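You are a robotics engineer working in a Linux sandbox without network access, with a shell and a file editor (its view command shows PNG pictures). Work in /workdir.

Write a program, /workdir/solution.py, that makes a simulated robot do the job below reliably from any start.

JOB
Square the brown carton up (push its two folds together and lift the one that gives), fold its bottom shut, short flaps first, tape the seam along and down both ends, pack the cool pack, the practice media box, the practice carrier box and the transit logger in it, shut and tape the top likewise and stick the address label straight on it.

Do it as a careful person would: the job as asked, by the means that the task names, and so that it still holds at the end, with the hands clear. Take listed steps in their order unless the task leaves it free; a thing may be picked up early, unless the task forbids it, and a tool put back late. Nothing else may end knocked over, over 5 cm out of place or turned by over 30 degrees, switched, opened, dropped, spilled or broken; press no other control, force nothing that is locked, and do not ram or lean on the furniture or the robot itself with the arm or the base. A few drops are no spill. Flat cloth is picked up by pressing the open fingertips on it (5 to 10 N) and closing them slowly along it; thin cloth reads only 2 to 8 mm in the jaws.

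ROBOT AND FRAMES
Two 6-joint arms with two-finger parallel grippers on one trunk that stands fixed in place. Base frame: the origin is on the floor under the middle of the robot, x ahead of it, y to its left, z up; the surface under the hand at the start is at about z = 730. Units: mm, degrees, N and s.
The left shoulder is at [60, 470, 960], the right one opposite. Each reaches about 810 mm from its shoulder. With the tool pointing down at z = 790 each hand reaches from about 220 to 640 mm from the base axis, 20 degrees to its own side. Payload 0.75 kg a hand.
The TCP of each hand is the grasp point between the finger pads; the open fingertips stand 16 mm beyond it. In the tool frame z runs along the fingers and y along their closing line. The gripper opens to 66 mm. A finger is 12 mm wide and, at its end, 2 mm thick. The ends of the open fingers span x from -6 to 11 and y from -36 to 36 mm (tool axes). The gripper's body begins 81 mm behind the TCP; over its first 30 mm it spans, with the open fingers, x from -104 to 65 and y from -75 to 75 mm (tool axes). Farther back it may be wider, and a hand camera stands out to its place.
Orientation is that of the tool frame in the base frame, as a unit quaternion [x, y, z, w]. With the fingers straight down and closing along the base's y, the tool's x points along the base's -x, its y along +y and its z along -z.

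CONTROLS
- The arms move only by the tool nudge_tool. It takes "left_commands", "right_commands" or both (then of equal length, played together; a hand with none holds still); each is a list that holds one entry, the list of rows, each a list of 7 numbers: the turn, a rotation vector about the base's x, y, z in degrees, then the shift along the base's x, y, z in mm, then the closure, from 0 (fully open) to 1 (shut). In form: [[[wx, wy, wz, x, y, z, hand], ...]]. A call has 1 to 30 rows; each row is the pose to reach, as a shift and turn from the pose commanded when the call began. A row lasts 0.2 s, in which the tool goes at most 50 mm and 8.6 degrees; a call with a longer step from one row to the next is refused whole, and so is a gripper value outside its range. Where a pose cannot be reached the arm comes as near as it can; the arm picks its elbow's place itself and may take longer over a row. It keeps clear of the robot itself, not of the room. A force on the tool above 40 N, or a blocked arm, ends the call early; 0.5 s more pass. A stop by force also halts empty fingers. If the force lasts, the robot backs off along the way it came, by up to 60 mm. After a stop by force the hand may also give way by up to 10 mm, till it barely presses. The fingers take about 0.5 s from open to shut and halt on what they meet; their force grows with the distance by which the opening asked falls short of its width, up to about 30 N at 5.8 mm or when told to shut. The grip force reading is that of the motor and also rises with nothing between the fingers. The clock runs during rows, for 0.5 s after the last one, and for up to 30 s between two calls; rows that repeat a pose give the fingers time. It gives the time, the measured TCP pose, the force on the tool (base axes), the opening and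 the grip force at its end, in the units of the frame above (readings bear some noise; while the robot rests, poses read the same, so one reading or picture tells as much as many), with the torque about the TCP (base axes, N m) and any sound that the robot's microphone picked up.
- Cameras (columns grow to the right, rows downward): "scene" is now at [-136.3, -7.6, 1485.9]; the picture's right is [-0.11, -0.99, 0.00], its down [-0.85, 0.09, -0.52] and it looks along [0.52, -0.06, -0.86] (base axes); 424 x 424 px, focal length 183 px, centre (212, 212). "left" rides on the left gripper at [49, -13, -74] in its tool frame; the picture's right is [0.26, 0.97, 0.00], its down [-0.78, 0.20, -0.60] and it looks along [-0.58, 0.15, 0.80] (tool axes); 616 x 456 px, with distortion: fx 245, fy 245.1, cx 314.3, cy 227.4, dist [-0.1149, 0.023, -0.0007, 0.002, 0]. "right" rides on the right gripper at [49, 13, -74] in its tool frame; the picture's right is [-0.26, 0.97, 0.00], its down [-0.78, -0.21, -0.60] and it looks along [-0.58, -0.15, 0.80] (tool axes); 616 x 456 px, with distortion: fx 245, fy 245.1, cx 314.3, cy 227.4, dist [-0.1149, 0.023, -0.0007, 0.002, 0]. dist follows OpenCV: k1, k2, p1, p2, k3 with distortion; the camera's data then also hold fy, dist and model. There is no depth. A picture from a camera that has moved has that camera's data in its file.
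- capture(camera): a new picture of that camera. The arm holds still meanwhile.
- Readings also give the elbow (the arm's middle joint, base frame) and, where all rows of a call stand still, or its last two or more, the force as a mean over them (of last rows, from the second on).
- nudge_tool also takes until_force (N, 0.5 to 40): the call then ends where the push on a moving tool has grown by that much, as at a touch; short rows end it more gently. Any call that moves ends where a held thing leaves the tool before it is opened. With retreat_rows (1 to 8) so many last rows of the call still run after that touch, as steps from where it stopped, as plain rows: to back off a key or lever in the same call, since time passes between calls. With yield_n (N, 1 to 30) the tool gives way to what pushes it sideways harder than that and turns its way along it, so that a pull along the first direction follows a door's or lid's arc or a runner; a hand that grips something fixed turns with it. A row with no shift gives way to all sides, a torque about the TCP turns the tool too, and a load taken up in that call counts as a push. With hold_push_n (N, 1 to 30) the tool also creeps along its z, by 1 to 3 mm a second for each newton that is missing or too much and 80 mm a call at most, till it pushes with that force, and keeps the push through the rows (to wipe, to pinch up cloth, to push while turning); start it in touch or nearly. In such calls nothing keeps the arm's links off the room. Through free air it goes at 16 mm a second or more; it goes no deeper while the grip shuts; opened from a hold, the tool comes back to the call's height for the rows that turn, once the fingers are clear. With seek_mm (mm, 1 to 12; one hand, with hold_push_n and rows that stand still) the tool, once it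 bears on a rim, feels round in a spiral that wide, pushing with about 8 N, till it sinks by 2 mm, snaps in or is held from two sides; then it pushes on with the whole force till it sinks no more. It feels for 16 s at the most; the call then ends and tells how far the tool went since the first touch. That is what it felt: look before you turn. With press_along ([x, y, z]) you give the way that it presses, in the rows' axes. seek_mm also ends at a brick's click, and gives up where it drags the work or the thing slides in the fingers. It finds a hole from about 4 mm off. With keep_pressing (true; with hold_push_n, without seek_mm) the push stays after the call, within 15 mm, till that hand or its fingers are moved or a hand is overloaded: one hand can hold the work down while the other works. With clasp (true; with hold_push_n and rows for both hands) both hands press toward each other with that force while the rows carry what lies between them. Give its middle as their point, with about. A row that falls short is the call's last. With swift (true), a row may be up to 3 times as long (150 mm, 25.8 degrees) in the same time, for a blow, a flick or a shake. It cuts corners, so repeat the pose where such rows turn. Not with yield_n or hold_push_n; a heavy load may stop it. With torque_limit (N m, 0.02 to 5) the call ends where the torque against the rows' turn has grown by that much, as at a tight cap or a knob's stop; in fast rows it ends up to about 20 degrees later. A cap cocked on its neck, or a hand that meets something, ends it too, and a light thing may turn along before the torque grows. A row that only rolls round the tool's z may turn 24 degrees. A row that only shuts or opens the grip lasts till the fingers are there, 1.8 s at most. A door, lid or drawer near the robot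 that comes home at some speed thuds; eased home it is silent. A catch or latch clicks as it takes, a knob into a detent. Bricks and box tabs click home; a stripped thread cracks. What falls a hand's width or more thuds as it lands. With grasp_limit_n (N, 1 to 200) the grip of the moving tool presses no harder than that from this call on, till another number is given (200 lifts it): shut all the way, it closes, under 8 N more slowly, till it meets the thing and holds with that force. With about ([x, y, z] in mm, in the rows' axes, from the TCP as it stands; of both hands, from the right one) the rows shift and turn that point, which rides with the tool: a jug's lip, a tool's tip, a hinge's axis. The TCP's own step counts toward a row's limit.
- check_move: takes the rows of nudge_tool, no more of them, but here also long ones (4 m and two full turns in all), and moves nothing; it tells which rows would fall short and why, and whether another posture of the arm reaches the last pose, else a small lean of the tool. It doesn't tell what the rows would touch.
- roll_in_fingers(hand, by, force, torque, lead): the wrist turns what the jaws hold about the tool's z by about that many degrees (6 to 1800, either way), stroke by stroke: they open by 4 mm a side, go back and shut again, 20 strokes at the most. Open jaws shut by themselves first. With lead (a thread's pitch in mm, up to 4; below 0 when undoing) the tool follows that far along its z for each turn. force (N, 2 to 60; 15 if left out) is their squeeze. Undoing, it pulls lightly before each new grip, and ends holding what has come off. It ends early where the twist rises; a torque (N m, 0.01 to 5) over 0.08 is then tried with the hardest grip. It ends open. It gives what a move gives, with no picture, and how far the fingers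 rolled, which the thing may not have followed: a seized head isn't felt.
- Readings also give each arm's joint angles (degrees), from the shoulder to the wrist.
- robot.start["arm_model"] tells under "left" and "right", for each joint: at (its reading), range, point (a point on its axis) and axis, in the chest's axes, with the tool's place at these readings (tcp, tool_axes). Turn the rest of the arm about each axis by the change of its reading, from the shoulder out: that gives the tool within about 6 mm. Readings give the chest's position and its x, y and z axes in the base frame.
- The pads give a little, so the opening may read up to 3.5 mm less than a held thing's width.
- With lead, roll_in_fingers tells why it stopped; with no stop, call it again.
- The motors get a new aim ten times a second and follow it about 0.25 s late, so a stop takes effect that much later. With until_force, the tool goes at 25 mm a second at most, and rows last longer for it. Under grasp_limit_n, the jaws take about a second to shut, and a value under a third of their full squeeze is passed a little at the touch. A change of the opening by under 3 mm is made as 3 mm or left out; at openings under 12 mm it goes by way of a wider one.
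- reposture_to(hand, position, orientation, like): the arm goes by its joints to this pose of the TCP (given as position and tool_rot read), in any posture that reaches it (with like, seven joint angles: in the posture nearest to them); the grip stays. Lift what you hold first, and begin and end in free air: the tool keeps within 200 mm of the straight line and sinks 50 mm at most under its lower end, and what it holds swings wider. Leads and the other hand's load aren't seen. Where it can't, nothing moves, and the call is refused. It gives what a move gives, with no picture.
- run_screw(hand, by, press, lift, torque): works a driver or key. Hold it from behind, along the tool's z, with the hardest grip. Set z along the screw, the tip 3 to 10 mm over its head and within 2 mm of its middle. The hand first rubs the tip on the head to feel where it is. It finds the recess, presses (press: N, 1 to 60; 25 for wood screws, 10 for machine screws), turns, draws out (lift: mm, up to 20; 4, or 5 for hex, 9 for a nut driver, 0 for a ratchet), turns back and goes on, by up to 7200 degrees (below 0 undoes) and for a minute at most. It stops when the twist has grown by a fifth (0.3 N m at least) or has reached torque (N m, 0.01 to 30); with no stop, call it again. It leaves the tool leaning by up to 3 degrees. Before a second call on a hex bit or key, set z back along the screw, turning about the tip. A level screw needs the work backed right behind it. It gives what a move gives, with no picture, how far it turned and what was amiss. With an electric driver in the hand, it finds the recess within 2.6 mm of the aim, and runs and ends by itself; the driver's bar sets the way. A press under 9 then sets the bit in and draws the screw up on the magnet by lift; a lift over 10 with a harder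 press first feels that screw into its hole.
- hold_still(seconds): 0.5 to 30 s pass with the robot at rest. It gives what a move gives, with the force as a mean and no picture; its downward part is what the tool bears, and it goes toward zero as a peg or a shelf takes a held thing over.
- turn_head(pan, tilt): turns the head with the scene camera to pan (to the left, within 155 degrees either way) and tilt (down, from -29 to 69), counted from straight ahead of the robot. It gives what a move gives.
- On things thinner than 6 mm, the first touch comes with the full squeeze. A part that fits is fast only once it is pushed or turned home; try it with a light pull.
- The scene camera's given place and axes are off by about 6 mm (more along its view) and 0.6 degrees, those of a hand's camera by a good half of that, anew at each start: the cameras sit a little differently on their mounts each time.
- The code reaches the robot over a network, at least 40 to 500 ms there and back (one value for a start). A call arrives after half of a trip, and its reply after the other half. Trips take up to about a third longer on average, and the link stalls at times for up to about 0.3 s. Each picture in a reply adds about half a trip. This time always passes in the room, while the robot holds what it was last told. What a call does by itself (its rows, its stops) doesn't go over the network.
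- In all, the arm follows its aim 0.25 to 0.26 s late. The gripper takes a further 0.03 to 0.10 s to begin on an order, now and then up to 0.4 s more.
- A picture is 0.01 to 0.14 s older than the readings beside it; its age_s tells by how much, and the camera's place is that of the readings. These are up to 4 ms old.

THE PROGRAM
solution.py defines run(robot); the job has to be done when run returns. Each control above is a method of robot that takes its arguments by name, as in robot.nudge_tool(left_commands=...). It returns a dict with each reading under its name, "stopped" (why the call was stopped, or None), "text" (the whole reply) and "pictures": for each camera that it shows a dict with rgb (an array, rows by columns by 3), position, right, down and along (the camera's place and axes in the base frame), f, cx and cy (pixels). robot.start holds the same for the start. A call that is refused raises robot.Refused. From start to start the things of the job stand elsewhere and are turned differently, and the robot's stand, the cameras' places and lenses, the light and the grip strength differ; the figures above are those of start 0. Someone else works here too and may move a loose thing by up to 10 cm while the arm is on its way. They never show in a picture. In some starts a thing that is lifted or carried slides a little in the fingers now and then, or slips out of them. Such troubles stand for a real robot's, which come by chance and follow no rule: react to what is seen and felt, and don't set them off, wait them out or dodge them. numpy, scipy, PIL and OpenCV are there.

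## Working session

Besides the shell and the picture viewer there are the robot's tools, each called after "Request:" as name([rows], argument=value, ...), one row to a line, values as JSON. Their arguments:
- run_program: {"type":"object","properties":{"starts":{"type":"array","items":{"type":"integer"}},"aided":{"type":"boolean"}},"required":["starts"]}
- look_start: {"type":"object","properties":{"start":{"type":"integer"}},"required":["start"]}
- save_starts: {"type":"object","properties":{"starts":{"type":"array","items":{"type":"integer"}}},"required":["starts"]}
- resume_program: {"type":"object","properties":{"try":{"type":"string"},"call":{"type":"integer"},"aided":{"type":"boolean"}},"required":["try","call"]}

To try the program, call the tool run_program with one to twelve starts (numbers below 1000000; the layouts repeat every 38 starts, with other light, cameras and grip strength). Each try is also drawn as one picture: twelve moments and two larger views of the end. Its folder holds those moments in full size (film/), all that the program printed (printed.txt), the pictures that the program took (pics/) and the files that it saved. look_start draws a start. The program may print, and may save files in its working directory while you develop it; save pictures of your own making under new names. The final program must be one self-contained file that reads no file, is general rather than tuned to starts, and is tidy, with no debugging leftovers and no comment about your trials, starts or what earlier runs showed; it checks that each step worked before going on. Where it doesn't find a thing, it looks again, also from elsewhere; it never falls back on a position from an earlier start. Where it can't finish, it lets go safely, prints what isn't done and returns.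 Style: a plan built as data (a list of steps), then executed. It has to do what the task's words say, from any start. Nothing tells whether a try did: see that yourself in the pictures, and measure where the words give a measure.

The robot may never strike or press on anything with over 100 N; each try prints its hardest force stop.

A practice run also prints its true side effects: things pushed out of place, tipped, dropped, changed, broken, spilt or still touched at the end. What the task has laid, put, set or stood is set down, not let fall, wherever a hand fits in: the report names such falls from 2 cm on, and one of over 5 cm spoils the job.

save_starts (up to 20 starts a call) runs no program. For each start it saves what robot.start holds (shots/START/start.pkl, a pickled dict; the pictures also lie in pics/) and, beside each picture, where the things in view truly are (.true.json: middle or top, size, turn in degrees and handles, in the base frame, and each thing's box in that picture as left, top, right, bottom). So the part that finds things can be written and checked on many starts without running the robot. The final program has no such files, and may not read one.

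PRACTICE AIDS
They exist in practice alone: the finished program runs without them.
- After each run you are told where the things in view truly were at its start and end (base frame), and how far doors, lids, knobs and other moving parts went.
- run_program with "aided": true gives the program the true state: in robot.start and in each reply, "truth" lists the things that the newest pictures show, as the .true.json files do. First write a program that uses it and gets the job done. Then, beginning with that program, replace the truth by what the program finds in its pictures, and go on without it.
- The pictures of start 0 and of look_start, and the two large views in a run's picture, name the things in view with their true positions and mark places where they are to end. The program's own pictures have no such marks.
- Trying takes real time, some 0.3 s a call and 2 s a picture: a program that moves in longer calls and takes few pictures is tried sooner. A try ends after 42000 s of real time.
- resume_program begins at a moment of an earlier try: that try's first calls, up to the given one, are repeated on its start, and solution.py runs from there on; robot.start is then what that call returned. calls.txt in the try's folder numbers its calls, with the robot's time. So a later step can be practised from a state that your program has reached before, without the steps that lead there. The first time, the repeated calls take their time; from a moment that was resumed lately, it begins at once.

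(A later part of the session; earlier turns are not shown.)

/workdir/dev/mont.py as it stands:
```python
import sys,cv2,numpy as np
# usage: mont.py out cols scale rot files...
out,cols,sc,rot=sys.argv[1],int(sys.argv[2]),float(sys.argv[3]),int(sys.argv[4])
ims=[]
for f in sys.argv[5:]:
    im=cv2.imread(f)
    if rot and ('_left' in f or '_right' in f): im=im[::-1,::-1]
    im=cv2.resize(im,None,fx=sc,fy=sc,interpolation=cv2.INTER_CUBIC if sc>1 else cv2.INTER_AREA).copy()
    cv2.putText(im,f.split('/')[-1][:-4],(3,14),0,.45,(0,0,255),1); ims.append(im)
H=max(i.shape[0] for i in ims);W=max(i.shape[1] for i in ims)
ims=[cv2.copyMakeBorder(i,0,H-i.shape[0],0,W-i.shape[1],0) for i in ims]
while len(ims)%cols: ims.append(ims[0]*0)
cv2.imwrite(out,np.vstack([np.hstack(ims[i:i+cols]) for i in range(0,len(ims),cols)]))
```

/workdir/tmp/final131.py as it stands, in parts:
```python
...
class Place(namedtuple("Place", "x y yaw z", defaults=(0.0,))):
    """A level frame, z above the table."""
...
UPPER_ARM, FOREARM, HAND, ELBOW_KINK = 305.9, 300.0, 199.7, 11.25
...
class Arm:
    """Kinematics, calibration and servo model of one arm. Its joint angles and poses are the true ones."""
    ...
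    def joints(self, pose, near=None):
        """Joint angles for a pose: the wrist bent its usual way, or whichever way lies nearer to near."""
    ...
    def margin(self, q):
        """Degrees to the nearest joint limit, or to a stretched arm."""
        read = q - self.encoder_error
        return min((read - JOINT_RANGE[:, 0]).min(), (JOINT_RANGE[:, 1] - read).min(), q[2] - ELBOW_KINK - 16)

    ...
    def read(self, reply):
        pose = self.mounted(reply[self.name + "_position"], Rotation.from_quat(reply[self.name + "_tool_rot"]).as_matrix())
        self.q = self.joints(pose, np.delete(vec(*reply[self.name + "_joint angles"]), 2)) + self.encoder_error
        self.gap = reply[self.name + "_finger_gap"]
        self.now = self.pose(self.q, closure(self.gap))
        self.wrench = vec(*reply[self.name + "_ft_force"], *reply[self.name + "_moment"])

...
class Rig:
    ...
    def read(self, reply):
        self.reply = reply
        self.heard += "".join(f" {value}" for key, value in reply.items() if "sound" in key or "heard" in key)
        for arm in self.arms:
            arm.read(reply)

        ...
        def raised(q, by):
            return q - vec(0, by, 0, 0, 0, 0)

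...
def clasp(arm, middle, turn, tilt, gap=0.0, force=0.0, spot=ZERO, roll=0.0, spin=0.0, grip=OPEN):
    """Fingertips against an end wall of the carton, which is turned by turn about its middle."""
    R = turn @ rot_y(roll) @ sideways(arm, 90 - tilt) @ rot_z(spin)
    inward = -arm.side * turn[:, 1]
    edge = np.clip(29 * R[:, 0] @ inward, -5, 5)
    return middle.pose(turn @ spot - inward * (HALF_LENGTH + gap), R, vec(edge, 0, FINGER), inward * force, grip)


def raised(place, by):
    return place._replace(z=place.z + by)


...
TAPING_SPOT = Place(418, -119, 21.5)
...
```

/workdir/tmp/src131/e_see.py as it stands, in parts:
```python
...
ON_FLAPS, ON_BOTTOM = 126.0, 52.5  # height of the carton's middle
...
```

```bash
cd /workdir && sed -n 1,200p src/f_job.py
```

```text
# ---------------------------------------------------------------- what is known, and keeping it up to date

LEAFLET_ZONE = Block(ROOM, (665, -420, 0), (999, 330, 275))
CALIBRATION_POSTURES = (((55, 10, 60, 5, 80, 45), (50, -10, 60, -20, 85, 95)),
                        ((50, -10, 125, -40, 45, -20), (60, -5, 140, -95, 70, 45)),
                        ((35, 5, 70, 0, 65, -10), (55, 0, 130, -65, 60, 60)),
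                        ((15, -20, 125, 45, 35, -10), (40, 15, 70, -20, 45, 55)),
                        ((-10, -20, 110, 70, 80, 15), (10, -15, 80, 0, 70, 25)),
                        ((-5, 5, 60, 55, 105, 20), (10, -25, 120, 55, 70, 20)))
LOOKOUTS = {"left": (((330, 380, 1080), (430, 280, 740)), ((400, 290, 1100), (470, 110, 740)), ((380, 520, 1060), (400, 450, 740))),
            "right": (((330, -470, 1080), (420, -440, 760)), ((400, -380, 1100), (450, -260, 740)), ((360, -620, 1060), (380, -580, 780)))}


class Job:
    """The robot, and where the things are."""

    def __init__(self, robot):
        self.rig = Rig(robot)
        self.places = {}
        self.box = None
        self.held = {}  # for each arm that holds something, how to put it down again
        self.moved_aside = set()
        self.attempt = 0
        self.slant = 26.5  # at which the end walls of the half opened carton are thought to stand
        self.taped = False  # whether tape holds the upper flaps shut
        self.items = dict(ITEMS)  # as they lie now
        self.fallen = None  # what has slipped out of the fingers and has yet to be found
        self.floors = [7, 7]  # how high the right and the left half of the carton are filled
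        self.flat_spot = self.folding_spot = self.table_edge = self.gun_home = self.gun = None

    def obstacles(self, but=None):
        blocks = [block for thing, place in self.places.items() if thing is not but for block in thing.blocks(place)]
        return [LEAFLET_ZONE, *blocks] + ([self.box.block()] if self.box else [])

    def release(self, arm):
        """Note that a hand is empty again. Gives what it held."""
        arm.load, arm.carried = NO_LOAD
        return self.held.pop(arm)[0]

    def travel(self, station, **pace):
        self.rig.travel(station, self.obstacles(), **pace)

    def park(self, *arms, lookout=0):
        poses = {arm: camera_at(arm, *np.array(LOOKOUTS[arm.name][lookout]), Y * arm.side) for arm in arms}
        self.travel({arm: pose.gripping(SHUT if arm in self.held else OPEN) for arm, pose in poses.items()})

    def find(self, thing, *arms, retreat=()):
        """Look for a thing from where the hands are and, if need be, from elsewhere."""
        for lookout in (None, 1, 2, 0):
            if lookout == 1:
                self.rig.move(*retreat, speed=20)
            if lookout is not None:
                self.park(*arms, lookout=lookout)
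            views = self.rig.look("scene", *arms)
            if self.box and isinstance(thing, Item):
                blot_out(self.box.middle.world(outline(self.box.faces() * 1.1).reshape(-1, 3)), views)
            place = locate(thing, views, self.places.get(thing))
            if place:
                self.places[thing] = place
                return place
        raise Trouble(f"the {thing.name} is not to be seen")

    def look_around(self, arm):
        views = []
        for lookout in (1, 2, 0):
            self.park(arm, lookout=lookout)
            views += self.rig.look("scene", arm)
        return views

    def see_box(self, **steps):
        box, agreement = self.box.fitted(self.rig.look("scene", *(arm for arm in self.rig.arms if arm not in self.held)), **steps)
        if agreement < 0.78:
            raise Trouble("the carton does not stand as it should")
        self.box = box
        return box

    def approach(self, thing, *stations, within=2.0, **steps):
        """Go up to a thing (None is the opened carton) by way of stations, each a function of the thing's place.

        The thing is looked at from each station. If it has been moved, the hands go back and begin anew.
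        """
        for leeway in range(0, 15, 3):
            trail = []
            for station in stations:
                before = self.places[thing] if thing else self.box
                poses = station(before)
                if trail:
                    self.rig.move(poses, speed=20 if len(trail) == 1 else 10)
                else:
                    self.travel(poses, speed=30 if self.held else 42)
                now = self.find(thing, *poses, retreat=trail[::-1]) if thing else self.see_box(**steps)
                there = all(norm(arm.goal.p - pose.p) < 20 for arm, pose in poses.items())
                if not there or Place(*now[:3]).distance(Place(*before[:3])) > (12 if trail else 25) + leeway:
                    break
                if trail:
                    if any(arm.miss() > 12 for arm in poses):
                        raise Trouble("something is in the hands' way")
                    self.rig.settle(*poses, within=within, tries=2)
                trail.append(poses)
            else:
                return now
            if there:
                self.rig.move(*trail[::-1], speed=20)
        raise Trouble("things keep moving")


def survey(job):
    rig = job.rig
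    views = rig.look(*rig.arms)
    for postures in CALIBRATION_POSTURES:
        rig.travel({arm: arm.pose(vec(*q), OPEN) for arm, q in zip(rig.arms, postures)}, [])
        views += rig.look(*rig.arms)
    half_view = bearing(200, rig.robot.start["pictures"]["scene"]["f"])
    rig.read(rig.robot.turn_head(pan=-5, tilt=float(71 - half_view)))  # the lens resolves best near its edge
    job.park(*rig.arms)
    views += rig.look("scene", *rig.arms)
    if calibrate(list(rig.cameras.values()), views) > 0.6:
        raise Trouble("the cameras do not agree")
    for arm in rig.arms:
        arm.read(rig.reply)
        arm.start_afresh(OPEN)
    for view in views[-3:]:
        view.camera.white = table_colour(view)
    for thing, arm in [(FLAT, rig.left), (GUN, rig.right), (LABEL, rig.right), *((item, rig.left) for item in ITEMS.values())]:
        job.places[thing] = locate(thing, [view for view in views[-3:] if view.camera.arm in (arm, None)]) or job.find(thing, arm)
    choose_spots(job)


def choose_spots(job):
    job.gun_home = job.places[GUN]
    roll = job.gun_home.world(GUN_HUB)
    job.flat_spot = Place(390, max(roll[1] + 363, -45), 0)
    job.folding_spot = Place(365, max(job.flat_spot.y - 25, -40), 3)
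    job.table_edge = max(job.places[item].y + item.width / 2 for item in ITEMS.values()) + 35


# ---------------------------------------------------------------- handling the things to pack

Grasp = namedtuple("Grasp", "turn lean offset")  # about the vertical, about the closing line, and along the item


def hand_on(item, place, grasp, roll=0.0):
    R = rot_y(roll) @ rot_x(-grasp.lean) @ rot_z(-90) @ DOWN
    point = (-FINGER * R[0, 2], grasp.offset, min(max(item.height, 22), 32))
    return place._replace(yaw=place.yaw + grasp.turn).pose(point, R, grip=closure(item.width + 18))


def easiest(job, item, choices):
    """Of pairs of place and grasp, the one that leaves the left hand most room: that room, the pair, the hand's pose."""
    arm, blocks, rated = job.rig.left, job.obstacles(but=item), []
    for (place, grasp), roll in itertools.product(choices, (0, 12, -12)):
        pose = hand_on(item, place, grasp, roll)
        points = hand_points(pose.grip) @ pose.R.T + pose.p
        reach = min(min(arm.margin(q), q[4] - 14) for q in (arm.joints(pose), arm.joints(pose.shifted(Z * 75)))) - 3
        room = min(8, reach, STAND_PLATE.gap(points) - 28, *(block.gap(points) + 3 for block in blocks))
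        rated.append((room - 0.3 * abs(roll) - 0.05 * abs(grasp.lean) + 0.01 * reach, room, place, grasp, pose))
    return max(rated, key=lambda entry: entry[0])[1:]


def draw_apart(job, item, grasps):
    """If no finger would get between an item and its neighbour, draw it away with the fingertips on its top."""
    rig, arm = job.rig, job.rig.left
    for other in [other for other in job.items.values() if other in job.places and other is not item]:
        with contextlib.suppress(Trouble):
            job.find(other, arm)
    start, blocks = job.find(item, arm), job.obstacles(but=item)

    def room(place):
        flanks = place.world(skin((-30, -item.width / 2, 5), (30, item.width / 2, 5)))
        return min(16, *(min(block.gap(flanks), block.gap(footprint(item, place)) + 12) for block in blocks))

    def hand(place, lift=0.0, force=ZERO):
        pose = easiest(job, item, [(start, grasp) for grasp in grasps])[3]
        return {arm: place.tip(Z * (item.height + lift), place.R.T @ pose.R, force, closure(20))}

    shifts = [way * vec(*cos_sin(angle), 0) for way in (18, 28) for angle in range(0, 360, 30)]
    shift, end = max(((shift, Place(*start.world(shift)[:2], start.yaw)) for shift in shifts), key=lambda pair: room(pair[1]))
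    if room(start) < min(9, room(end) - 4):
        job.travel(hand(start, 60))
        rig.move(hand(start, 15), speed=15)
        rig.move(hand(start, force=Z * -3), hand(end, force=unit(shift) - Z * 3), speed=5)
        rig.move(hand(end, 60), speed=15)
        job.places[item] = end


def pick(job, item, grasps):
    """Take an item off the table with the left hand. Gives the grasp used."""
    rig, arm = job.rig, job.rig.left
    first = grasp = None

    def above(place):
        nonlocal first, grasp
        _, first, grasp, pose = easiest(job, item, [(place, choice) for choice in grasps])
        return {arm: pose.shifted(Z * 75)}

    def lower(by):
        return lambda place: {arm: easiest(job, item, [(place.aligned(first), grasp)])[3].shifted(Z * by)}
```

```bash
cd /workdir && ls runs/131_start320 | head -20; sed -n 285,345p runs/131_start320/calls.txt | cut -c1-220; cat runs/131_start320/printed.txt | cut -c1-300; cat dev/x_res.py; cat src/mk.py
```

```text
calls.txt
film
film.png
pics
printed.txt
solution.py
285 415.3 s capture
286 417.3 s nudge_tool
287 417.4 s capture
288 419.1 s nudge_tool
289 419.2 s capture
290 420.4 s nudge_tool
291 420.6 s capture
292 421.6 s nudge_tool
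293 421.8 s capture
294 423.6 s nudge_tool
295 423.8 s capture
296 425.4 s nudge_tool
297 425.6 s capture
298 427.0 s nudge_tool
299 427.1 s capture
300 434.1 s nudge_tool
301 435.4 s nudge_tool
302 442.1 s nudge_tool
303 444.7 s nudge_tool
304 447.2 s nudge_tool
305 453.7 s nudge_tool
306 453.8 s capture
307 460.8 s nudge_tool
308 462.2 s nudge_tool
309 468.9 s nudge_tool
310 471.0 s nudge_tool
311 472.3 s nudge_tool
312 473.1 s nudge_tool
313 474.0 s nudge_tool
314 475.2 s nudge_tool
315 476.5 s nudge_tool
316 478.1 s nudge_tool
317 483.1 s nudge_tool
318 483.3 s capture
319 483.5 s capture
320 483.7 s capture
321 486.3 s nudge_tool
322 486.5 s capture
323 486.6 s capture
324 486.9 s capture
325 493.9 s nudge_tool
326 495.1 s nudge_tool
327 495.2 s capture
328 495.5 s capture
329 495.7 s capture
330 499.7 s nudge_tool
331 500.8 s hold_still
332 501.7 s nudge_tool
333 502.8 s hold_still
334 503.7 s nudge_tool
335 505.1 s nudge_tool
336 507.2 s nudge_tool
337 511.2 s nudge_tool
338 511.4 s capture
339 511.6 s capture
340 511.8 s capture
341 518.5 s nudge_tool
342 519.6 s hold_still
343 520.9 s nudge_tool
344 521.0 s capture
345 521.2 s capture
bring the carton back if it has shifted: a pose was out of reach
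bring the carton back if it has shifted: stopped in row 2 (right hand): the force on the tool passed its limit at 40 N
letting go: stopped in row 30 (right hand): the force on the tool passed its limit at 40 N
bring the carton back if it has shifted: stopped in row 6 (right hand): the force on the tool passed its limit at 40 N
letting go: stopped in row 20 (right hand): the arm was blocked
letting go: stopped in row 7 (right hand): the force on the tool passed its limit at 40 N
letting go: a pose was out of reach
standing back: stopped in row 5 (right hand): the force on the tool passed its limit at 40 N
Not done: bring the carton back if it has shifted; turn the carton over; spread the top flaps; pack the cool pack; pack the practice media box; pack the practice carrier box; pack the transit logger; fold the short top flaps; fold the far top flap; fold the near top flap; tape the top; bring the car

def _fix(s,r,*a):
    if 'scene' not in (s.start.get('pictures') or {}): s.start={**s.r.hold_still(seconds=.5),'pictures':s.r.capture(camera='scene')['pictures']}
wrap(Spy,'__init__',_fix)
"""mk.py final | mk.py dev [LAST=n] [TRIES=n] [WATCH=a,b] [CK=runs/NNN_startS/ckI.pkl] [FIRST=name] [EXTRA=file]"""
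import sys,glob,base64,zlib,pickle
s=''.join(open(f).read() for f in sorted(glob.glob('/workdir/src/[a-z]_*.py')))
if sys.argv[1]=='dev':
    o=dict(a.split('=') for a in sys.argv[2:]); st=None
    if 'CK' in o: raw=open(o['CK'],'rb').read(); st=base64.b64encode(zlib.compress(raw)); print('resume',pickle.loads(raw)[:2])
    s+=open('/workdir/dev/addon.py').read()+f"LAST={o.get('LAST',99)}; TRIES={o.get('TRIES',9)}; WATCH={o.get('WATCH','').split(',')}; FIRST={o.get('FIRST')!r}; STATE={st!r}\n"
    if 'EXTRA' in o: s+=open(o['EXTRA']).read()
compile(s,'s','exec'); open('/workdir/solution.py','w').write(s)
```

```bash
cd /workdir && ls runs/131_start320/pics | awk -F_ '$1>=270 && $1<=345' | grep png | tr '\n' ' '; cat tmp/mont.py; cat dev/addon.py
```

```text
271_right.png 273_right.png 275_right.png 277_right.png 279_right.png 286_right.png 288_right.png 290_right.png 292_right.png 294_right.png 296_right.png 298_right.png 300_right.png 305_right.png 307_right.png 309_right.png 311_right.png 313_right.png 316_right.png 318_right.png 320_right.png 322_right.png 324_right.png 326_right.png 334_right.png import sys,numpy as np,cv2
from PIL import Image
run=sys.argv[1]; ims=[]
for n in sys.argv[2:]:
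    im=np.array(Image.open(f'/workdir/runs/{run}/pics/{n}.png').convert('RGB'))
    if 'scene' in n: im=cv2.resize(im[230:424,130:392],(616,456),interpolation=cv2.INTER_CUBIC)
    else: im=im[::-1,::-1]
    ims.append(im)
while len(ims)%3: ims.append(ims[0]*0)
Image.fromarray(np.vstack([np.hstack(ims[i:i+3]) for i in range(0,len(ims),3)])).save('/workdir/tmp/m.png')


# ======== DEV ADD-ON
import pickle,time,sys,base64,zlib
np.set_printoptions(precision=1,suppress=True,linewidth=220,legacy='1.21')
def I(v): return '['+' '.join('%d'%round(x) for x in np.ravel(v))+']'
def log(*a):
    with open('log.txt','a') as f: print(*a,file=f)
def caller():
    f=sys._getframe(2)
    while f.f_code.co_name in('travel','approach','park','<lambda>','wrapped','move','settle','find','see_box','lay','<dictcomp>','<listcomp>'): f=f.f_back
    return f.f_code.co_name,f.f_lineno
def true_box(T):
    th=[180-t['now'] if 'back' in n else t['now'] for n,t in T.items() if n.endswith('wall')]; th=th[0] if th else 90
    c,s=cos_sin(th); M={'front':vec(0,75*c,-75*s-1.75),'back':vec(0,-75*c,75*s+1.75),'left':vec(0,110+1.75*s,1.75*c),'right':vec(0,-110-1.75*s,-1.75*c)}; A=[];B=[]
    for n,t in T.items():
        w=n.split()
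        if n=='brown carton': A.append(M['front']); B.append(t['centre'])
        elif w[-1]=='wall': A.append(M[w[2]]); B.append(t['centre'])
        elif w[-1]=='flap': A.append(M[w[2]]+X*(1 if w[3]=='top' else -1)*(50.75 if w[2] in('front','back') else 47)); B.append(t['pivot'])
    if len(A)<3: return '?'
    A=np.array(A);B=SPY.mine(np.array(B,float)); R=Rotation.align_vectors(B-B.mean(0),A-A.mean(0))[0].as_matrix(); O=B.mean(0)-R@A.mean(0)-Z*TABLE
    fl=' '.join(''.join(w[0] for w in n.split()[2:4])+'%d'%t['now'] for n,t in sorted(T.items(),key=lambda a:a[0].split()[::-1]) if 'flap' in n and abs(t['now'])>2.5)
    yaw=bearing(-R[0,1],R[1,1]); u=rot_z(-yaw)@R[:,0]
    return f"T{I((*O[:2],yaw,O[2]))} p{bearing(-u[2],u[0]):.0f} r{R[2,1]*57.3:.0f} s{th-90:.0f} {fl}"
def true_place(thing,T,raw=False):
    n={GUN:'blue tape gun',FLAT:'brown carton'}.get(thing,thing.name); t=T.get(n)
    if not t: return None
    p=vec(*(t['handles'][0] if thing is GUN else t['centre'])); yaw=t['yaw']+90*(thing in(LABEL,FLAT))
    return p if raw else vec(*SPY.mine(p)[:2],yaw+SPY.yaw,p[2]-TABLE,t['tilt'])
class Spy:
    def __init__(s,robot): s.r=robot; s.start=robot.start; s.Refused=robot.Refused; s.n=0; s.T={}; s.all={}; s.yaw=0; s.shift=ZERO; s.clock=0
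    def mine(s,p): return p@rot_z(s.yaw).T+s.shift
    def __getattr__(s,name):
        def call(**k):
            s.n+=1; o=getattr(s.r,name)(**k)
            if name=='capture': s.T.update({t['name']:t for t in o.get('truth',[])}); s.all.update(s.T)
            else: s.T={}; s.clock=o.get('clock',0)
            if o.get('stopped'): log('  STOP',s.n,o['stopped'][:400])
            for l in o['text'].splitlines():
                if 'short' in l: log('  SHORT',s.n,l[:10],l[50:170])
            return o
        return call
def note(rig,kind):
    fn,line=caller(); job=JOB; F=job.box.rim if job.box and not job.box.pitch and fn not in('pick','take_gun') else job.places.get(FLAT,ROOM) if fn in('buckle','slide_flat') else ROOM
    heard=rig.heard[HEARD[0]:] if len(rig.heard)>=HEARD[0] else rig.heard; HEARD[0]=len(rig.heard); n=SPY.n; extra=''
    if fn in WATCH and kind=='m':
        SPY.capture(camera='scene'); extra=true_box(SPY.T)
        for a,h in job.held.items():
            t=true_place(h[0],SPY.T); extra+=' held'+I(t) if t is not None else ''
            if h[0] is GUN and t is not None:
                t=SPY.T['blue tape gun']; o,c=(SPY.mine(vec(*p)) for p in (t['handles'][0],t['centre'])); G=a.now.R@GUN_HOLD.T; w=np.degrees(np.cross(unit((93,17.5,0)),unit((c-o)@G)))
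                extra='R'+I(job.box.lid.local(c+G@rotation(w)@vec(141,-50.5,0)))+'w'+I(w[1:])+' '+extra
    if GUNS and job.held.get(rig.right,[0])[0] is GUN and job.box: extra='roller'+I(GUNS[-1].roller())+' '+extra
    log(n,'%.0f'%SPY.clock,kind,f'{fn}:{line}',*[a.name[0]+I(F.local(a.now.tip))+'e'+I((a.now.tip-a.goal.tip)@F.R)+('g%.0f'%a.gap if a.gap<64 else '')+('F'+I(a.wrench[:3]) if norm(a.wrench[:3])>22 else '')+('b'+I(a.bias*10) if abs(a.bias[1:3]).max()>.6 else '') for a in rig.arms],heard.strip(),extra)
def wrap(cls,name,after):
    f=getattr(cls,name)
    def wrapped(s,*a,**k):
        r=f(s,*a,**k); after(s,r,*a); return r
    setattr(cls,name,wrapped)
HEARD=[0]; GUNS=[]; JOB=SPY=None
wrap(Rig,'move',lambda s,r,*a:note(s,'m')); wrap(Rig,'travel',lambda s,r,*a:note(s,'t')); wrap(Rig,'settle',lambda s,r,*a:note(s,'s'))
wrap(Job,'find',lambda s,r,t,*a:log('  find',t.name,I(r[:3]),*['T'+I(p) for p in [true_place(t,SPY.T)] if p is not None]))
wrap(Box,'fitted',lambda s,r,*a:log('  box',I(r[0][:4]),'s%.0f'%r[0].shear,I(r[0][6:10]),'%.2f'%r[1],true_box(SPY.T)))
wrap(HeldGun,'__init__',lambda s,r,*a:GUNS.append(s))
def gun_truth(s,r,*a):
    t=SPY.T.get('blue tape gun'); out=''
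    if t:
        o,c=(GUN_HOLD@s.arm.now.R.T@(SPY.mine(vec(*p))-s.arm.now.p) for p in (t['handles'][0],t['centre'])); w=np.degrees(np.cross(unit((93,17.5,0)),unit(c-o))); out='T'+I((*(o+rotation(w)@vec(46,0,0)),*w[1:]))
    log('  gun',vec(*r),I(GUN_HOLD@s.in_tool(GUN_ROLLER,r)-GUN_ROLLER+GUN_GRIP),out)
wrap(HeldGun,'seen_slip',gun_truth)
_lab=see_label
def see_label(job):
    g=label_spot(job.box)
    try: r=_lab(job); log('  label',r); return r
    finally: t=true_place(LABEL,SPY.T); t is None or log('   true',I(g.local(vec(*t[:2],t[3]+TABLE))),'%.1f'%(t[2]-g.yaw),t[4])
_bare=bare_spots
def bare_spots(*a): r=_bare(*a); log('  bare',r); return r
def keep(rig,views,*a):
    with open('views.pkl','ab') as f:
        for k,v in enumerate(views): pickle.dump((SPY.n-len(views)+1+k,v.camera.name,v.camera.white,v.p,v.R,v.K,v.dist,v.camera.arm and tuple(v.camera.arm.now),dict(SPY.T),SPY.yaw,SPY.shift,JOB.box and tuple(JOB.box),caller()),f)
wrap(Rig,'look',keep)
THINGS={t.name:t for t in (*ITEMS.values(),GUN,LABEL,FLAT)}
def flat(o):
    if isinstance(o,Thing): return ('thing',o.name)
    if isinstance(o,Arm): return ('arm',o.name)
    if isinstance(o,dict): return ('dict',[(flat(k),flat(v)) for k,v in o.items()])
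    if isinstance(o,(tuple,list,set)): return (type(o).__name__,[flat(x) for x in o])
    return ('raw',o)
def grow(o):
    k,v=o
    if k=='raw': return v
    if k=='thing': return THINGS[v]
    if k=='arm': return getattr(JOB.rig,v)
    if k=='dict': return {grow(a):grow(b) for a,b in v}
    v=[grow(x) for x in v]; return {'tuple':tuple,'list':list,'set':set}[k](v) if k in('tuple','list','set') else globals()[k](*v)
def holders(): return [JOB,*JOB.rig.arms,*JOB.rig.cameras.values()]
def run(robot):
    global JOB,SPY
    SPY=Spy(robot); JOB=job=Job(SPY); t0=time.time(); first=0
    if STATE:
        name,SPY.n,SPY.yaw,SPY.shift,state=pickle.loads(zlib.decompress(base64.b64decode(STATE))); first=[s.name for s in PLAN].index(FIRST or name)
        for h,d in zip(holders(),state): vars(h).update(grow(d))
    for i,step in list(enumerate(PLAN+[Step('end',None)]))[first:]:
        if i>first:
            job.rig.read(SPY.hold_still(seconds=.5))
            pickle.dump((step.name,SPY.n,SPY.yaw,SPY.shift,[flat({k:v for k,v in vars(h).items() if k not in('rig','gun')}) for h in holders()]),open(f'ck{i}.pkl','wb'))
        log('==',i,step.name,'call',SPY.n,'clock %.0f'%SPY.clock,time.strftime('%T'))
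        if i>LAST or not step.action: break
        def action(*a):
            try: return step.action(*a)
            except Trouble as t: log('!!',t); raise
            except Exception: import traceback; log('!!',traceback.format_exc()); raise
        if not perform(job,step._replace(action=action,tries=min(step.tries,TRIES))): print('GAVE UP at',i); break
        if i==0 and SPY.all:
            P=[(true_place(t,SPY.all,1),p) for t,p in job.places.items()]; A=np.array([a[:2] for a,p in P if a is not None]); B=np.array([p[:2] for a,p in P if a is not None]); a,b=A-A.mean(0),B-B.mean(0)
            SPY.yaw=bearing((a[:,0]*b[:,1]-a[:,1]*b[:,0]).sum(),(a*b).sum()); SPY.shift=vec(*B.mean(0),0)-rot_z(SPY.yaw)@vec(*A.mean(0),0)
            log('frame',SPY.yaw,SPY.shift,*[t.name[-11:]+I(p[:3])+I(p[:2]-true_place(t,SPY.all)[:2]) for t,p in job.places.items() if true_place(t,SPY.all) is not None])
```

```bash
cd /workdir && ls runs/131_start320/pics | grep png | tail -60 | tr '\n' ' '; echo; ls runs/131_start320/film; wc -l runs/131_start320/calls.txt; cat runs/131_start320/pics/334_right.json | head -c 600
```

```text
273_right.png 275_right.png 277_right.png 279_right.png 286_right.png 288_right.png 290_right.png 292_right.png 294_right.png 296_right.png 298_right.png 300_right.png 305_right.png 307_right.png 309_right.png 311_right.png 313_right.png 316_right.png 318_right.png 320_right.png 322_right.png 324_right.png 326_right.png 334_right.png 347_scene.png 348_left.png 349_right.png 351_scene.png 352_left.png 353_right.png 356_scene.png 357_left.png 358_right.png 367_scene.png 368_left.png 369_right.png 373_scene.png 374_left.png 375_right.png 379_scene.png 380_left.png 381_right.png 383_scene.png 384_left.png 385_right.png 387_scene.png 388_left.png 389_right.png 391_scene.png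 392_left.png 393_right.png 395_scene.png 396_left.png 397_right.png 409_scene.png 410_left.png 411_right.png 415_scene.png 416_left.png 417_right.png 
00_0s.png
01_65s.png
02_91s.png
03_153s.png
04_196s.png
05_288s.png
06_304s.png
07_419s.png
08_486s.png
09_543s.png
10_569s.png
11_618s.png
408 runs/131_start320/calls.txt
{"position": [237.5, -431.3, 1227.7], "right": [-0.0114, -0.2936, -0.9559], "down": [0.6023, 0.7611, -0.2408], "along": [0.7982, -0.5784, 0.1681], "f": 245.0, "cx": 314.3, "cy": 227.4, "fy": 245.1, "dist": [-0.1149, 0.023, -0.0007, 0.002, 0], "model": "radial", "age_s": 0.018}
```

```bash
cd /workdir && python3 - <<'E'
from PIL import Image
a=[Image.open(f'runs/131_start320/{n}').convert('RGB') for n in ('film/06_304s.png','film/07_419s.png','film/08_486s.png','pics/334_right.png')]
print([i.size for i in a])
W=640;H=480
m=Image.new('RGB',(2*W,2*H))
for k,i in enumerate(a): m.paste(i.resize((W,H)),((k%2)*W,(k//2)*H))
m.save('tmp/m.png')
E
```

```text
[(640, 400), (640, 400), (640, 400), (616, 456)]
```

View /workdir/tmp/m.png

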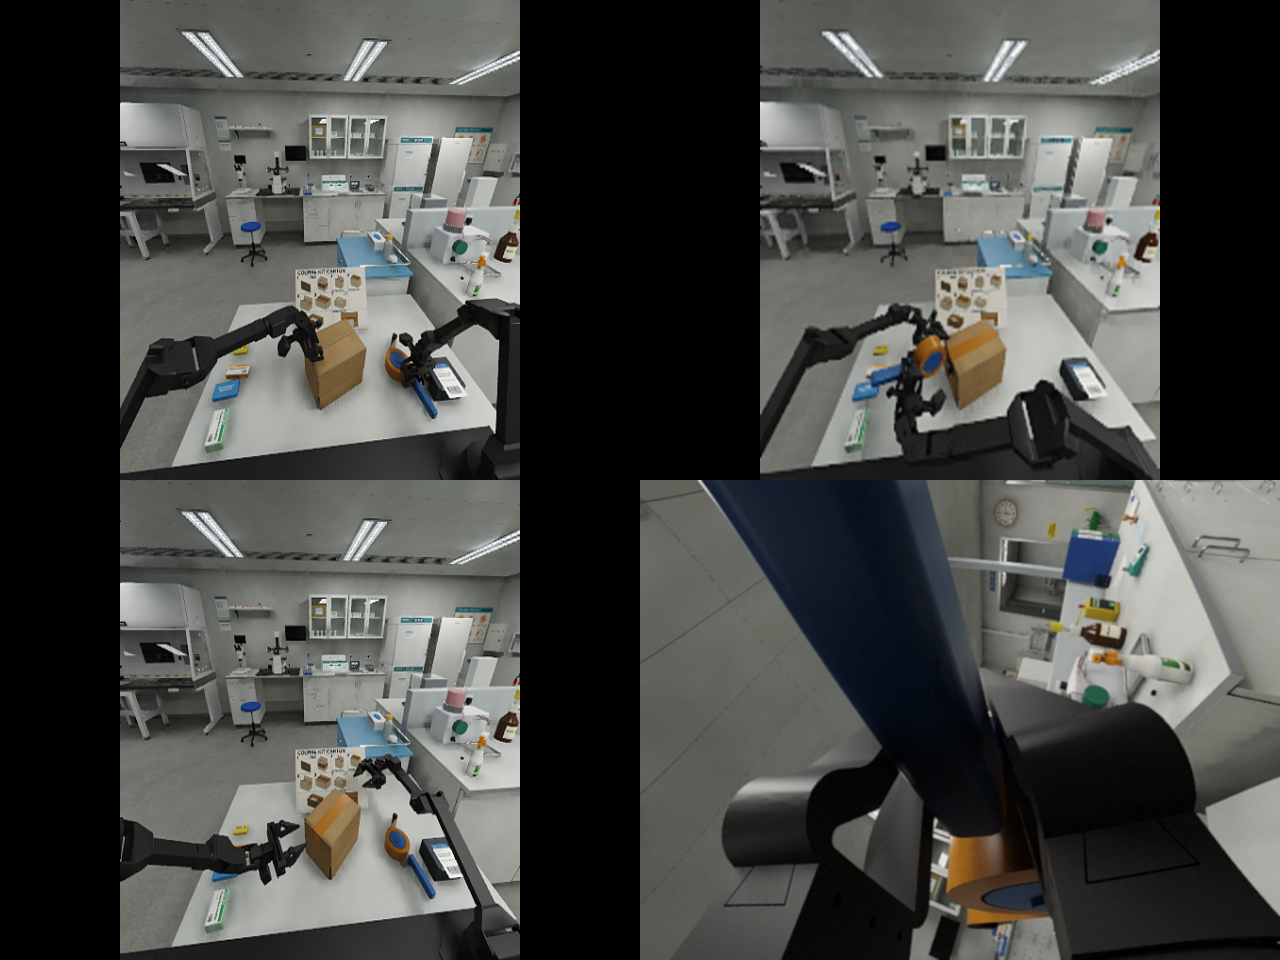

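```bash
cd /workdir && cat tmp/vb.py; cat dev/ed.py; sed -n '/^class Box/,/^# -----/p' src/e_see.py; cat > tmp/rm.py <<'E'
exec(open('/workdir/tmp/vb.py').read())
arms=Arm('left'),Arm('right')
def poses(arm,box,spot,tilt,roll):
    f=lambda m,g: clasp(arm,m,np.eye(3),tilt,g,0,Z*(33-abs(roll)/2),roll,180)
    end=spot._replace(z=box.z)
    return [f(raised(m,u),g) for m in (box,end) for u,g in ((70,55),(0,22),(0,0))]
def marg(arm,box,spot,tilt,roll):
    qs=[arm.joints(p) for p in poses(arm,box,spot,tilt,roll)]
    return min(arm.margin(q) for q in qs),min(q[2]-ELBOW_KINK for q in qs),min(q[4] for q in qs)
for spot in (TAPING_SPOT,):
  for yaw in (-10,5,21,32,43,55):
    print('yaw',yaw)
    for x in (330,370,420,470,520):
        row=[]
        for y in (-200,-120,-40,40):
            box=Place(x,y,yaw,ON_FLAPS)
            relief=np.clip(3*(max(yaw,spot.yaw)-18),0,45); st=.7*max(relief-12,0)
            l=marg(arms[0],box,spot,16,relief); r=marg(arms[1],box,spot,26+st,-st)
            row.append('L%4d%4d%4d R%4d%4d%4d'%(*l,*r))
        print(x,' | '.join(row))
E
python3 tmp/rm.py
```

```text
import glob,pickle,sys
from PIL import Image
for f in sorted(glob.glob('/workdir/src/[a-z]_*.py')): exec(compile(open(f).read(),f,'exec'))
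np.set_printoptions(precision=1,suppress=True,linewidth=200)
def I(v): return '['+' '.join('%d'%round(x) for x in np.ravel(v))+']'
def views(run):
    out={}; f=open(f'/workdir/runs/{run}/views.pkl','rb')
    pics=sorted(glob.glob(f'/workdir/runs/{run}/pics/*.png'),key=lambda p:int(p.split('/')[-1].split('_')[0])); calls=[int(l.split()[0]) for l in open(f'/workdir/runs/{run}/calls.txt') if 'capture' in l]; files=dict(zip(calls[::-1],pics[::-1]))
    while True:
        try: n,name,white,p,R,K,dist,now,T,yaw,shift,box,who=pickle.load(f)
        except EOFError: return out
        v=View.__new__(View); v.camera=Camera(name); v.camera.white=white; v.p,v.R,v.K,v.dist,v.maps=p,R,K,dist,{}; v.T=T; v.box=box and Box(*box); v.who=who; v.now=now and Pose(*now); v.mine=lambda p,yaw=yaw,shift=shift:np.asarray(p,float)@rot_z(yaw).T+shift
        v.file=files.get(n); out[n]=v
def load(V,*ns):
    for n in ns: V[n].rgb=np.array(Image.open(V[n].file).convert('RGB'))
    return [V[n] for n in ns]
def draw(vs,faces,out='/workdir/tmp/m.png',scale=1):
    ims=[]
    for v in vs:
        im=v.rgb.copy()
        for F,col in zip(faces,[(255,0,0),(0,255,0),(0,0,255)]):
            for face in outline(F,8): cv2.polylines(im,[(v.project(face)*16).astype(np.int32)],True,col,1,cv2.LINE_AA,4)
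        if v.camera.name!='scene': im=im[::-1,::-1]
        ims.append(np.pad(im,((0,456-len(im)),(0,0),(0,0))))
    Image.fromarray(cv2.resize(np.hstack(ims),None,fx=scale,fy=scale,interpolation=cv2.INTER_AREA)).save(out)
def sub(f,*pairs):
    f='/workdir/'+f; s=open(f).read()
    for a,b in zip(pairs[::2],pairs[1::2]):
        assert s.count(a)==1,(f,a,s.count(a)); s=s.replace(a,b)
    open(f,'w').write(s)
def between(f,a,b,new):
    f='/workdir/'+f; s=open(f).read(); assert s.count(a)==1,(a,s.count(a)); i=s.index(a); j=s.index(b,i+1) if b else len(s)
    open(f,'w').write(s[:i]+new+s[j:])
class Box(namedtuple("Box", "x y yaw z pitch shear near far left right skirt brown", defaults=(1.0,))):
    """The opened carton: its middle, its turn about its own y, its upper flaps' folds, its lower half's length, its share of brown."""

    @property
    def middle(self):
        return Place(*self[:4])

    @property
    def rim(self):
        return Place(self.x, self.y, self.yaw, self.z + HALF_HEIGHT)

    @property
    def lid(self):
        return Place(self.x, self.y, self.yaw, self.z + ON_BOTTOM)

    def resting(self):
        """No flap stays bent far outward. Lying on its side, the carton is the lower the more it is out of square."""
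        box = self._replace(**{flap: max(getattr(self, flap), -30) for flap in FLAPS})
        return box._replace(z=HALF_WIDTH * cos_sin(self.shear)[0]) if self.pitch else box

    def faces(self):
        across, along = rot_z(self.shear) @ X * HALF_WIDTH, Y * HALF_LENGTH
        faces = []
        for middle, half, fold, top in ((-across, along, self.near, 51), (across, -along, self.far, 51),
                                        (along, across, self.left, 47), (-along, -across, self.right, 47)):
            c, s = cos_sin(fold)
            edge = np.array([middle - half, middle + half]) + Z * top
            faces.append([*edge, *(edge[::-1] - Z * (top + self.skirt))])
            faces.append([*edge, *(edge[::-1] + FLAP * (c * Z + s * unit(np.cross(half, Z))))])
        return np.array(faces) @ rot_y(self.pitch).T

    def block(self):
        points = self.faces().reshape(-1, 3)
        return Block(self.middle, points.min(0), points.max(0))

    def holds(self, place, margin=0.0):
        x, y, _ = abs(self.middle.local(place.world(ZERO)))
        return x < HALF_WIDTH - margin and y < HALF_LENGTH - margin

    def or_else(self, other, views):
        """Whichever of two guesses the views bear out better."""
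        windows = [Window(view, Part("brown", 1, self.middle.world(self.faces())), 80, 260) for view in views]
        return max(self, other, key=lambda box: support(windows, box.middle.world(box.faces())))

    def fitted(self, views, **steps):
        """The carton as the views show it, with its place and the named figures free, and how well it agrees."""
        def model(*values):
            trial = Box(*values).resting()
            return [Part("brown", 1, trial.middle.world(trial.faces()), due=self.brown)]

        box, steps = self, [{"x": 8, "y": 8, "yaw": 4, **steps}.get(field, 0) for field in self._fields]
        for _ in range(5):
            values, agreement = fit(model, box, steps, views, pull=6)
            box, before = Box(*values).resting(), box
            if box.middle.distance(before.middle) < 15:
                break
        return box, agreement
yaw -10
330 L  23  72  39 R  21  68  66 | L  23  88  39 R  22  68  57 | L  23 100  39 R  22  68  48 | L  23 102  39 R  23  68  39
370 L  19  62  39 R  25  68  66 | L  23  79  39 R  26  68  57 | L  23  91  39 R  27  68  49 | L  23  99  39 R  28  68  41
420 L  12  47  39 R  30  68  66 | L  21  66  39 R  30  68  58 | L  23  78  39 R  30  68  50 | L  23  86  39 R  30  68  42
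470 L   0  23  39 R  30  68  67 | L  13  49  39 R  30  68  59 | L  20  63  39 R  30  68  51 | L  23  71  39 R  30  68  44
520 L  -6   9  39 R  30  68  68 | L   0  23  39 R  30  68  60 | L  10  44  39 R  30  68  53 | L  15  53  39 R  30  68  46
yaw 5
330 L  23  89  39 R  27  68  74 | L  23 102  39 R  29  68  66 | L  23 102  39 R  30  68  59 | L  23 102  39 R  30  68  51
370 L  23  82  39 R  30  68  75 | L  23  98  39 R  30  68  68 | L  23 102  39 R  30  68  60 | L  23 102  39 R  30  68  53
420 L  23  72  39 R  30  68  77 | L  23  88  39 R  30  68  70 | L  23  99  39 R  30  68  63 | L  23 102  39 R  30  68  56
470 L  18  60  39 R  30  68  79 | L  23  76  39 R  30  68  72 | L  23  88  39 R  30  68  66 | L  23  95  39 R  30  68  59
520 L  10  43  39 R  28  65  82 | L  19  62  39 R  29  68  75 | L  23  74  39 R  27  67  69 | L  23  82  39 R  22  58  63
yaw 21
330 L   4  97  32 R  28  68  84 | L  10 102  39 R  30  68  78 | L  13 102  39 R  30  68  72 | L  12 102  39 R  30  68  66
370 L  13  92  31 R  26  68  85 | L  17 102  39 R  30  68  80 | L  17 102  39 R  30  68  75 | L  16 102  39 R  30  68  69
420 L  23  85  31 R  23  67  85 | L  23 101  39 R  30  68  84 | L  23 102  39 R  28  66  79 | L  23 102  39 R  23  59  74
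470 L  23  76  31 R  18  48  85 | L  23  92  39 R  21  50  85 | L  23 102  39 R  19  47  84 | L  23 102  39 R  13  37  80
520 L  21  65  30 R  -2  13  85 | L  23  82  39 R   3  19  85 | L  23  94  39 R  -6   9  85 | L  23 102  39 R  -6   9  85
yaw 32
330 L  -2  96  41 R  16  85  57 | L  -3  99  48 R  23  85  57 | L   5  99  51 R  30  85  54 | L  12  99  51 R  30  79  50
370 L  -1  92  39 R  19  83  57 | L   5  99  47 R  26  82  57 | L  13  99  51 R  30  78  57 | L  19  99  51 R  30  69  54
420 L   8  86  37 R  24  68  57 | L  14  99  46 R  30  67  57 | L  22  99  51 R  30  62  57 | L  27  99  51 R  27  52  57
470 L  17  79  35 R  28  49  57 | L  23  96  44 R  27  49  57 | L  31  99  51 R  24  43  57 | L  32  99  51 R  12  28  57
520 L  19  69  33 R   2  18  57 | L  27  86  43 R   0  16  57 | L  32  99  51 R  -6   9  57 | L  32  99  51 R  -6   9  57
yaw 43
330 L  18  92  44 R  14  81  54 | L  16  99  51 R  21  79  54 | L   9  99  52 R  28  73  54 | L   1  99  52 R  28  63  54
370 L  17  90  41 R  17  69  54 | L   9  99  48 R  24  67  54 | L   1  99  52 R  28  61  54 | L  -4  99  52 R  27  49  54
420 L   9  85  38 R  22  51  54 | L   0  99  45 R  28  49  54 | L  -4  99  52 R  24  41  54 | L   9  99  52 R   6  22  54
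470 L   0  79  34 R   7  23  54 | L  -4  97  42 R   1  17  54 | L   6  99  50 R  -6   9  54 | L  17  99  52 R  -6   9  54
520 L  -3  71  31 R  -6   9  54 | L   5  90  40 R  -6   9  54 | L  14  99  47 R  -6   9  54 | L  25  99  52 R  -6   9  54
yaw 55
330 L   0  81  49 R  13  65  54 | L  10  99  52 R  21  60  54 | L  18  99  52 R  28  51  54 | L  21  99  52 R  17  33  54
370 L   2  80  46 R  16  50  54 | L  12  99  52 R  24  44  54 | L  21  99  52 R  15  31  54 | L  21  99  52 R  -6   9  54
420 L   5  77  42 R   3  19  54 | L  16  98  48 R  -6   9  54 | L  19  99  52 R  -6   9  54 | L  10  99  52 R  -6   9  54
470 L   8  73  37 R  -6   9  54 | L  20  93  44 R  -6   9  54 | L  11  99  50 R  -6   9  54 | L   0  99  52 R  -6   9  54
520 L  11  66  32 R  -6   9  54 | L  14  87  40 R  -6   9  54 | L   3  99  46 R  -6   9  54 | L  -4  99  51 R  -6   9  54
```

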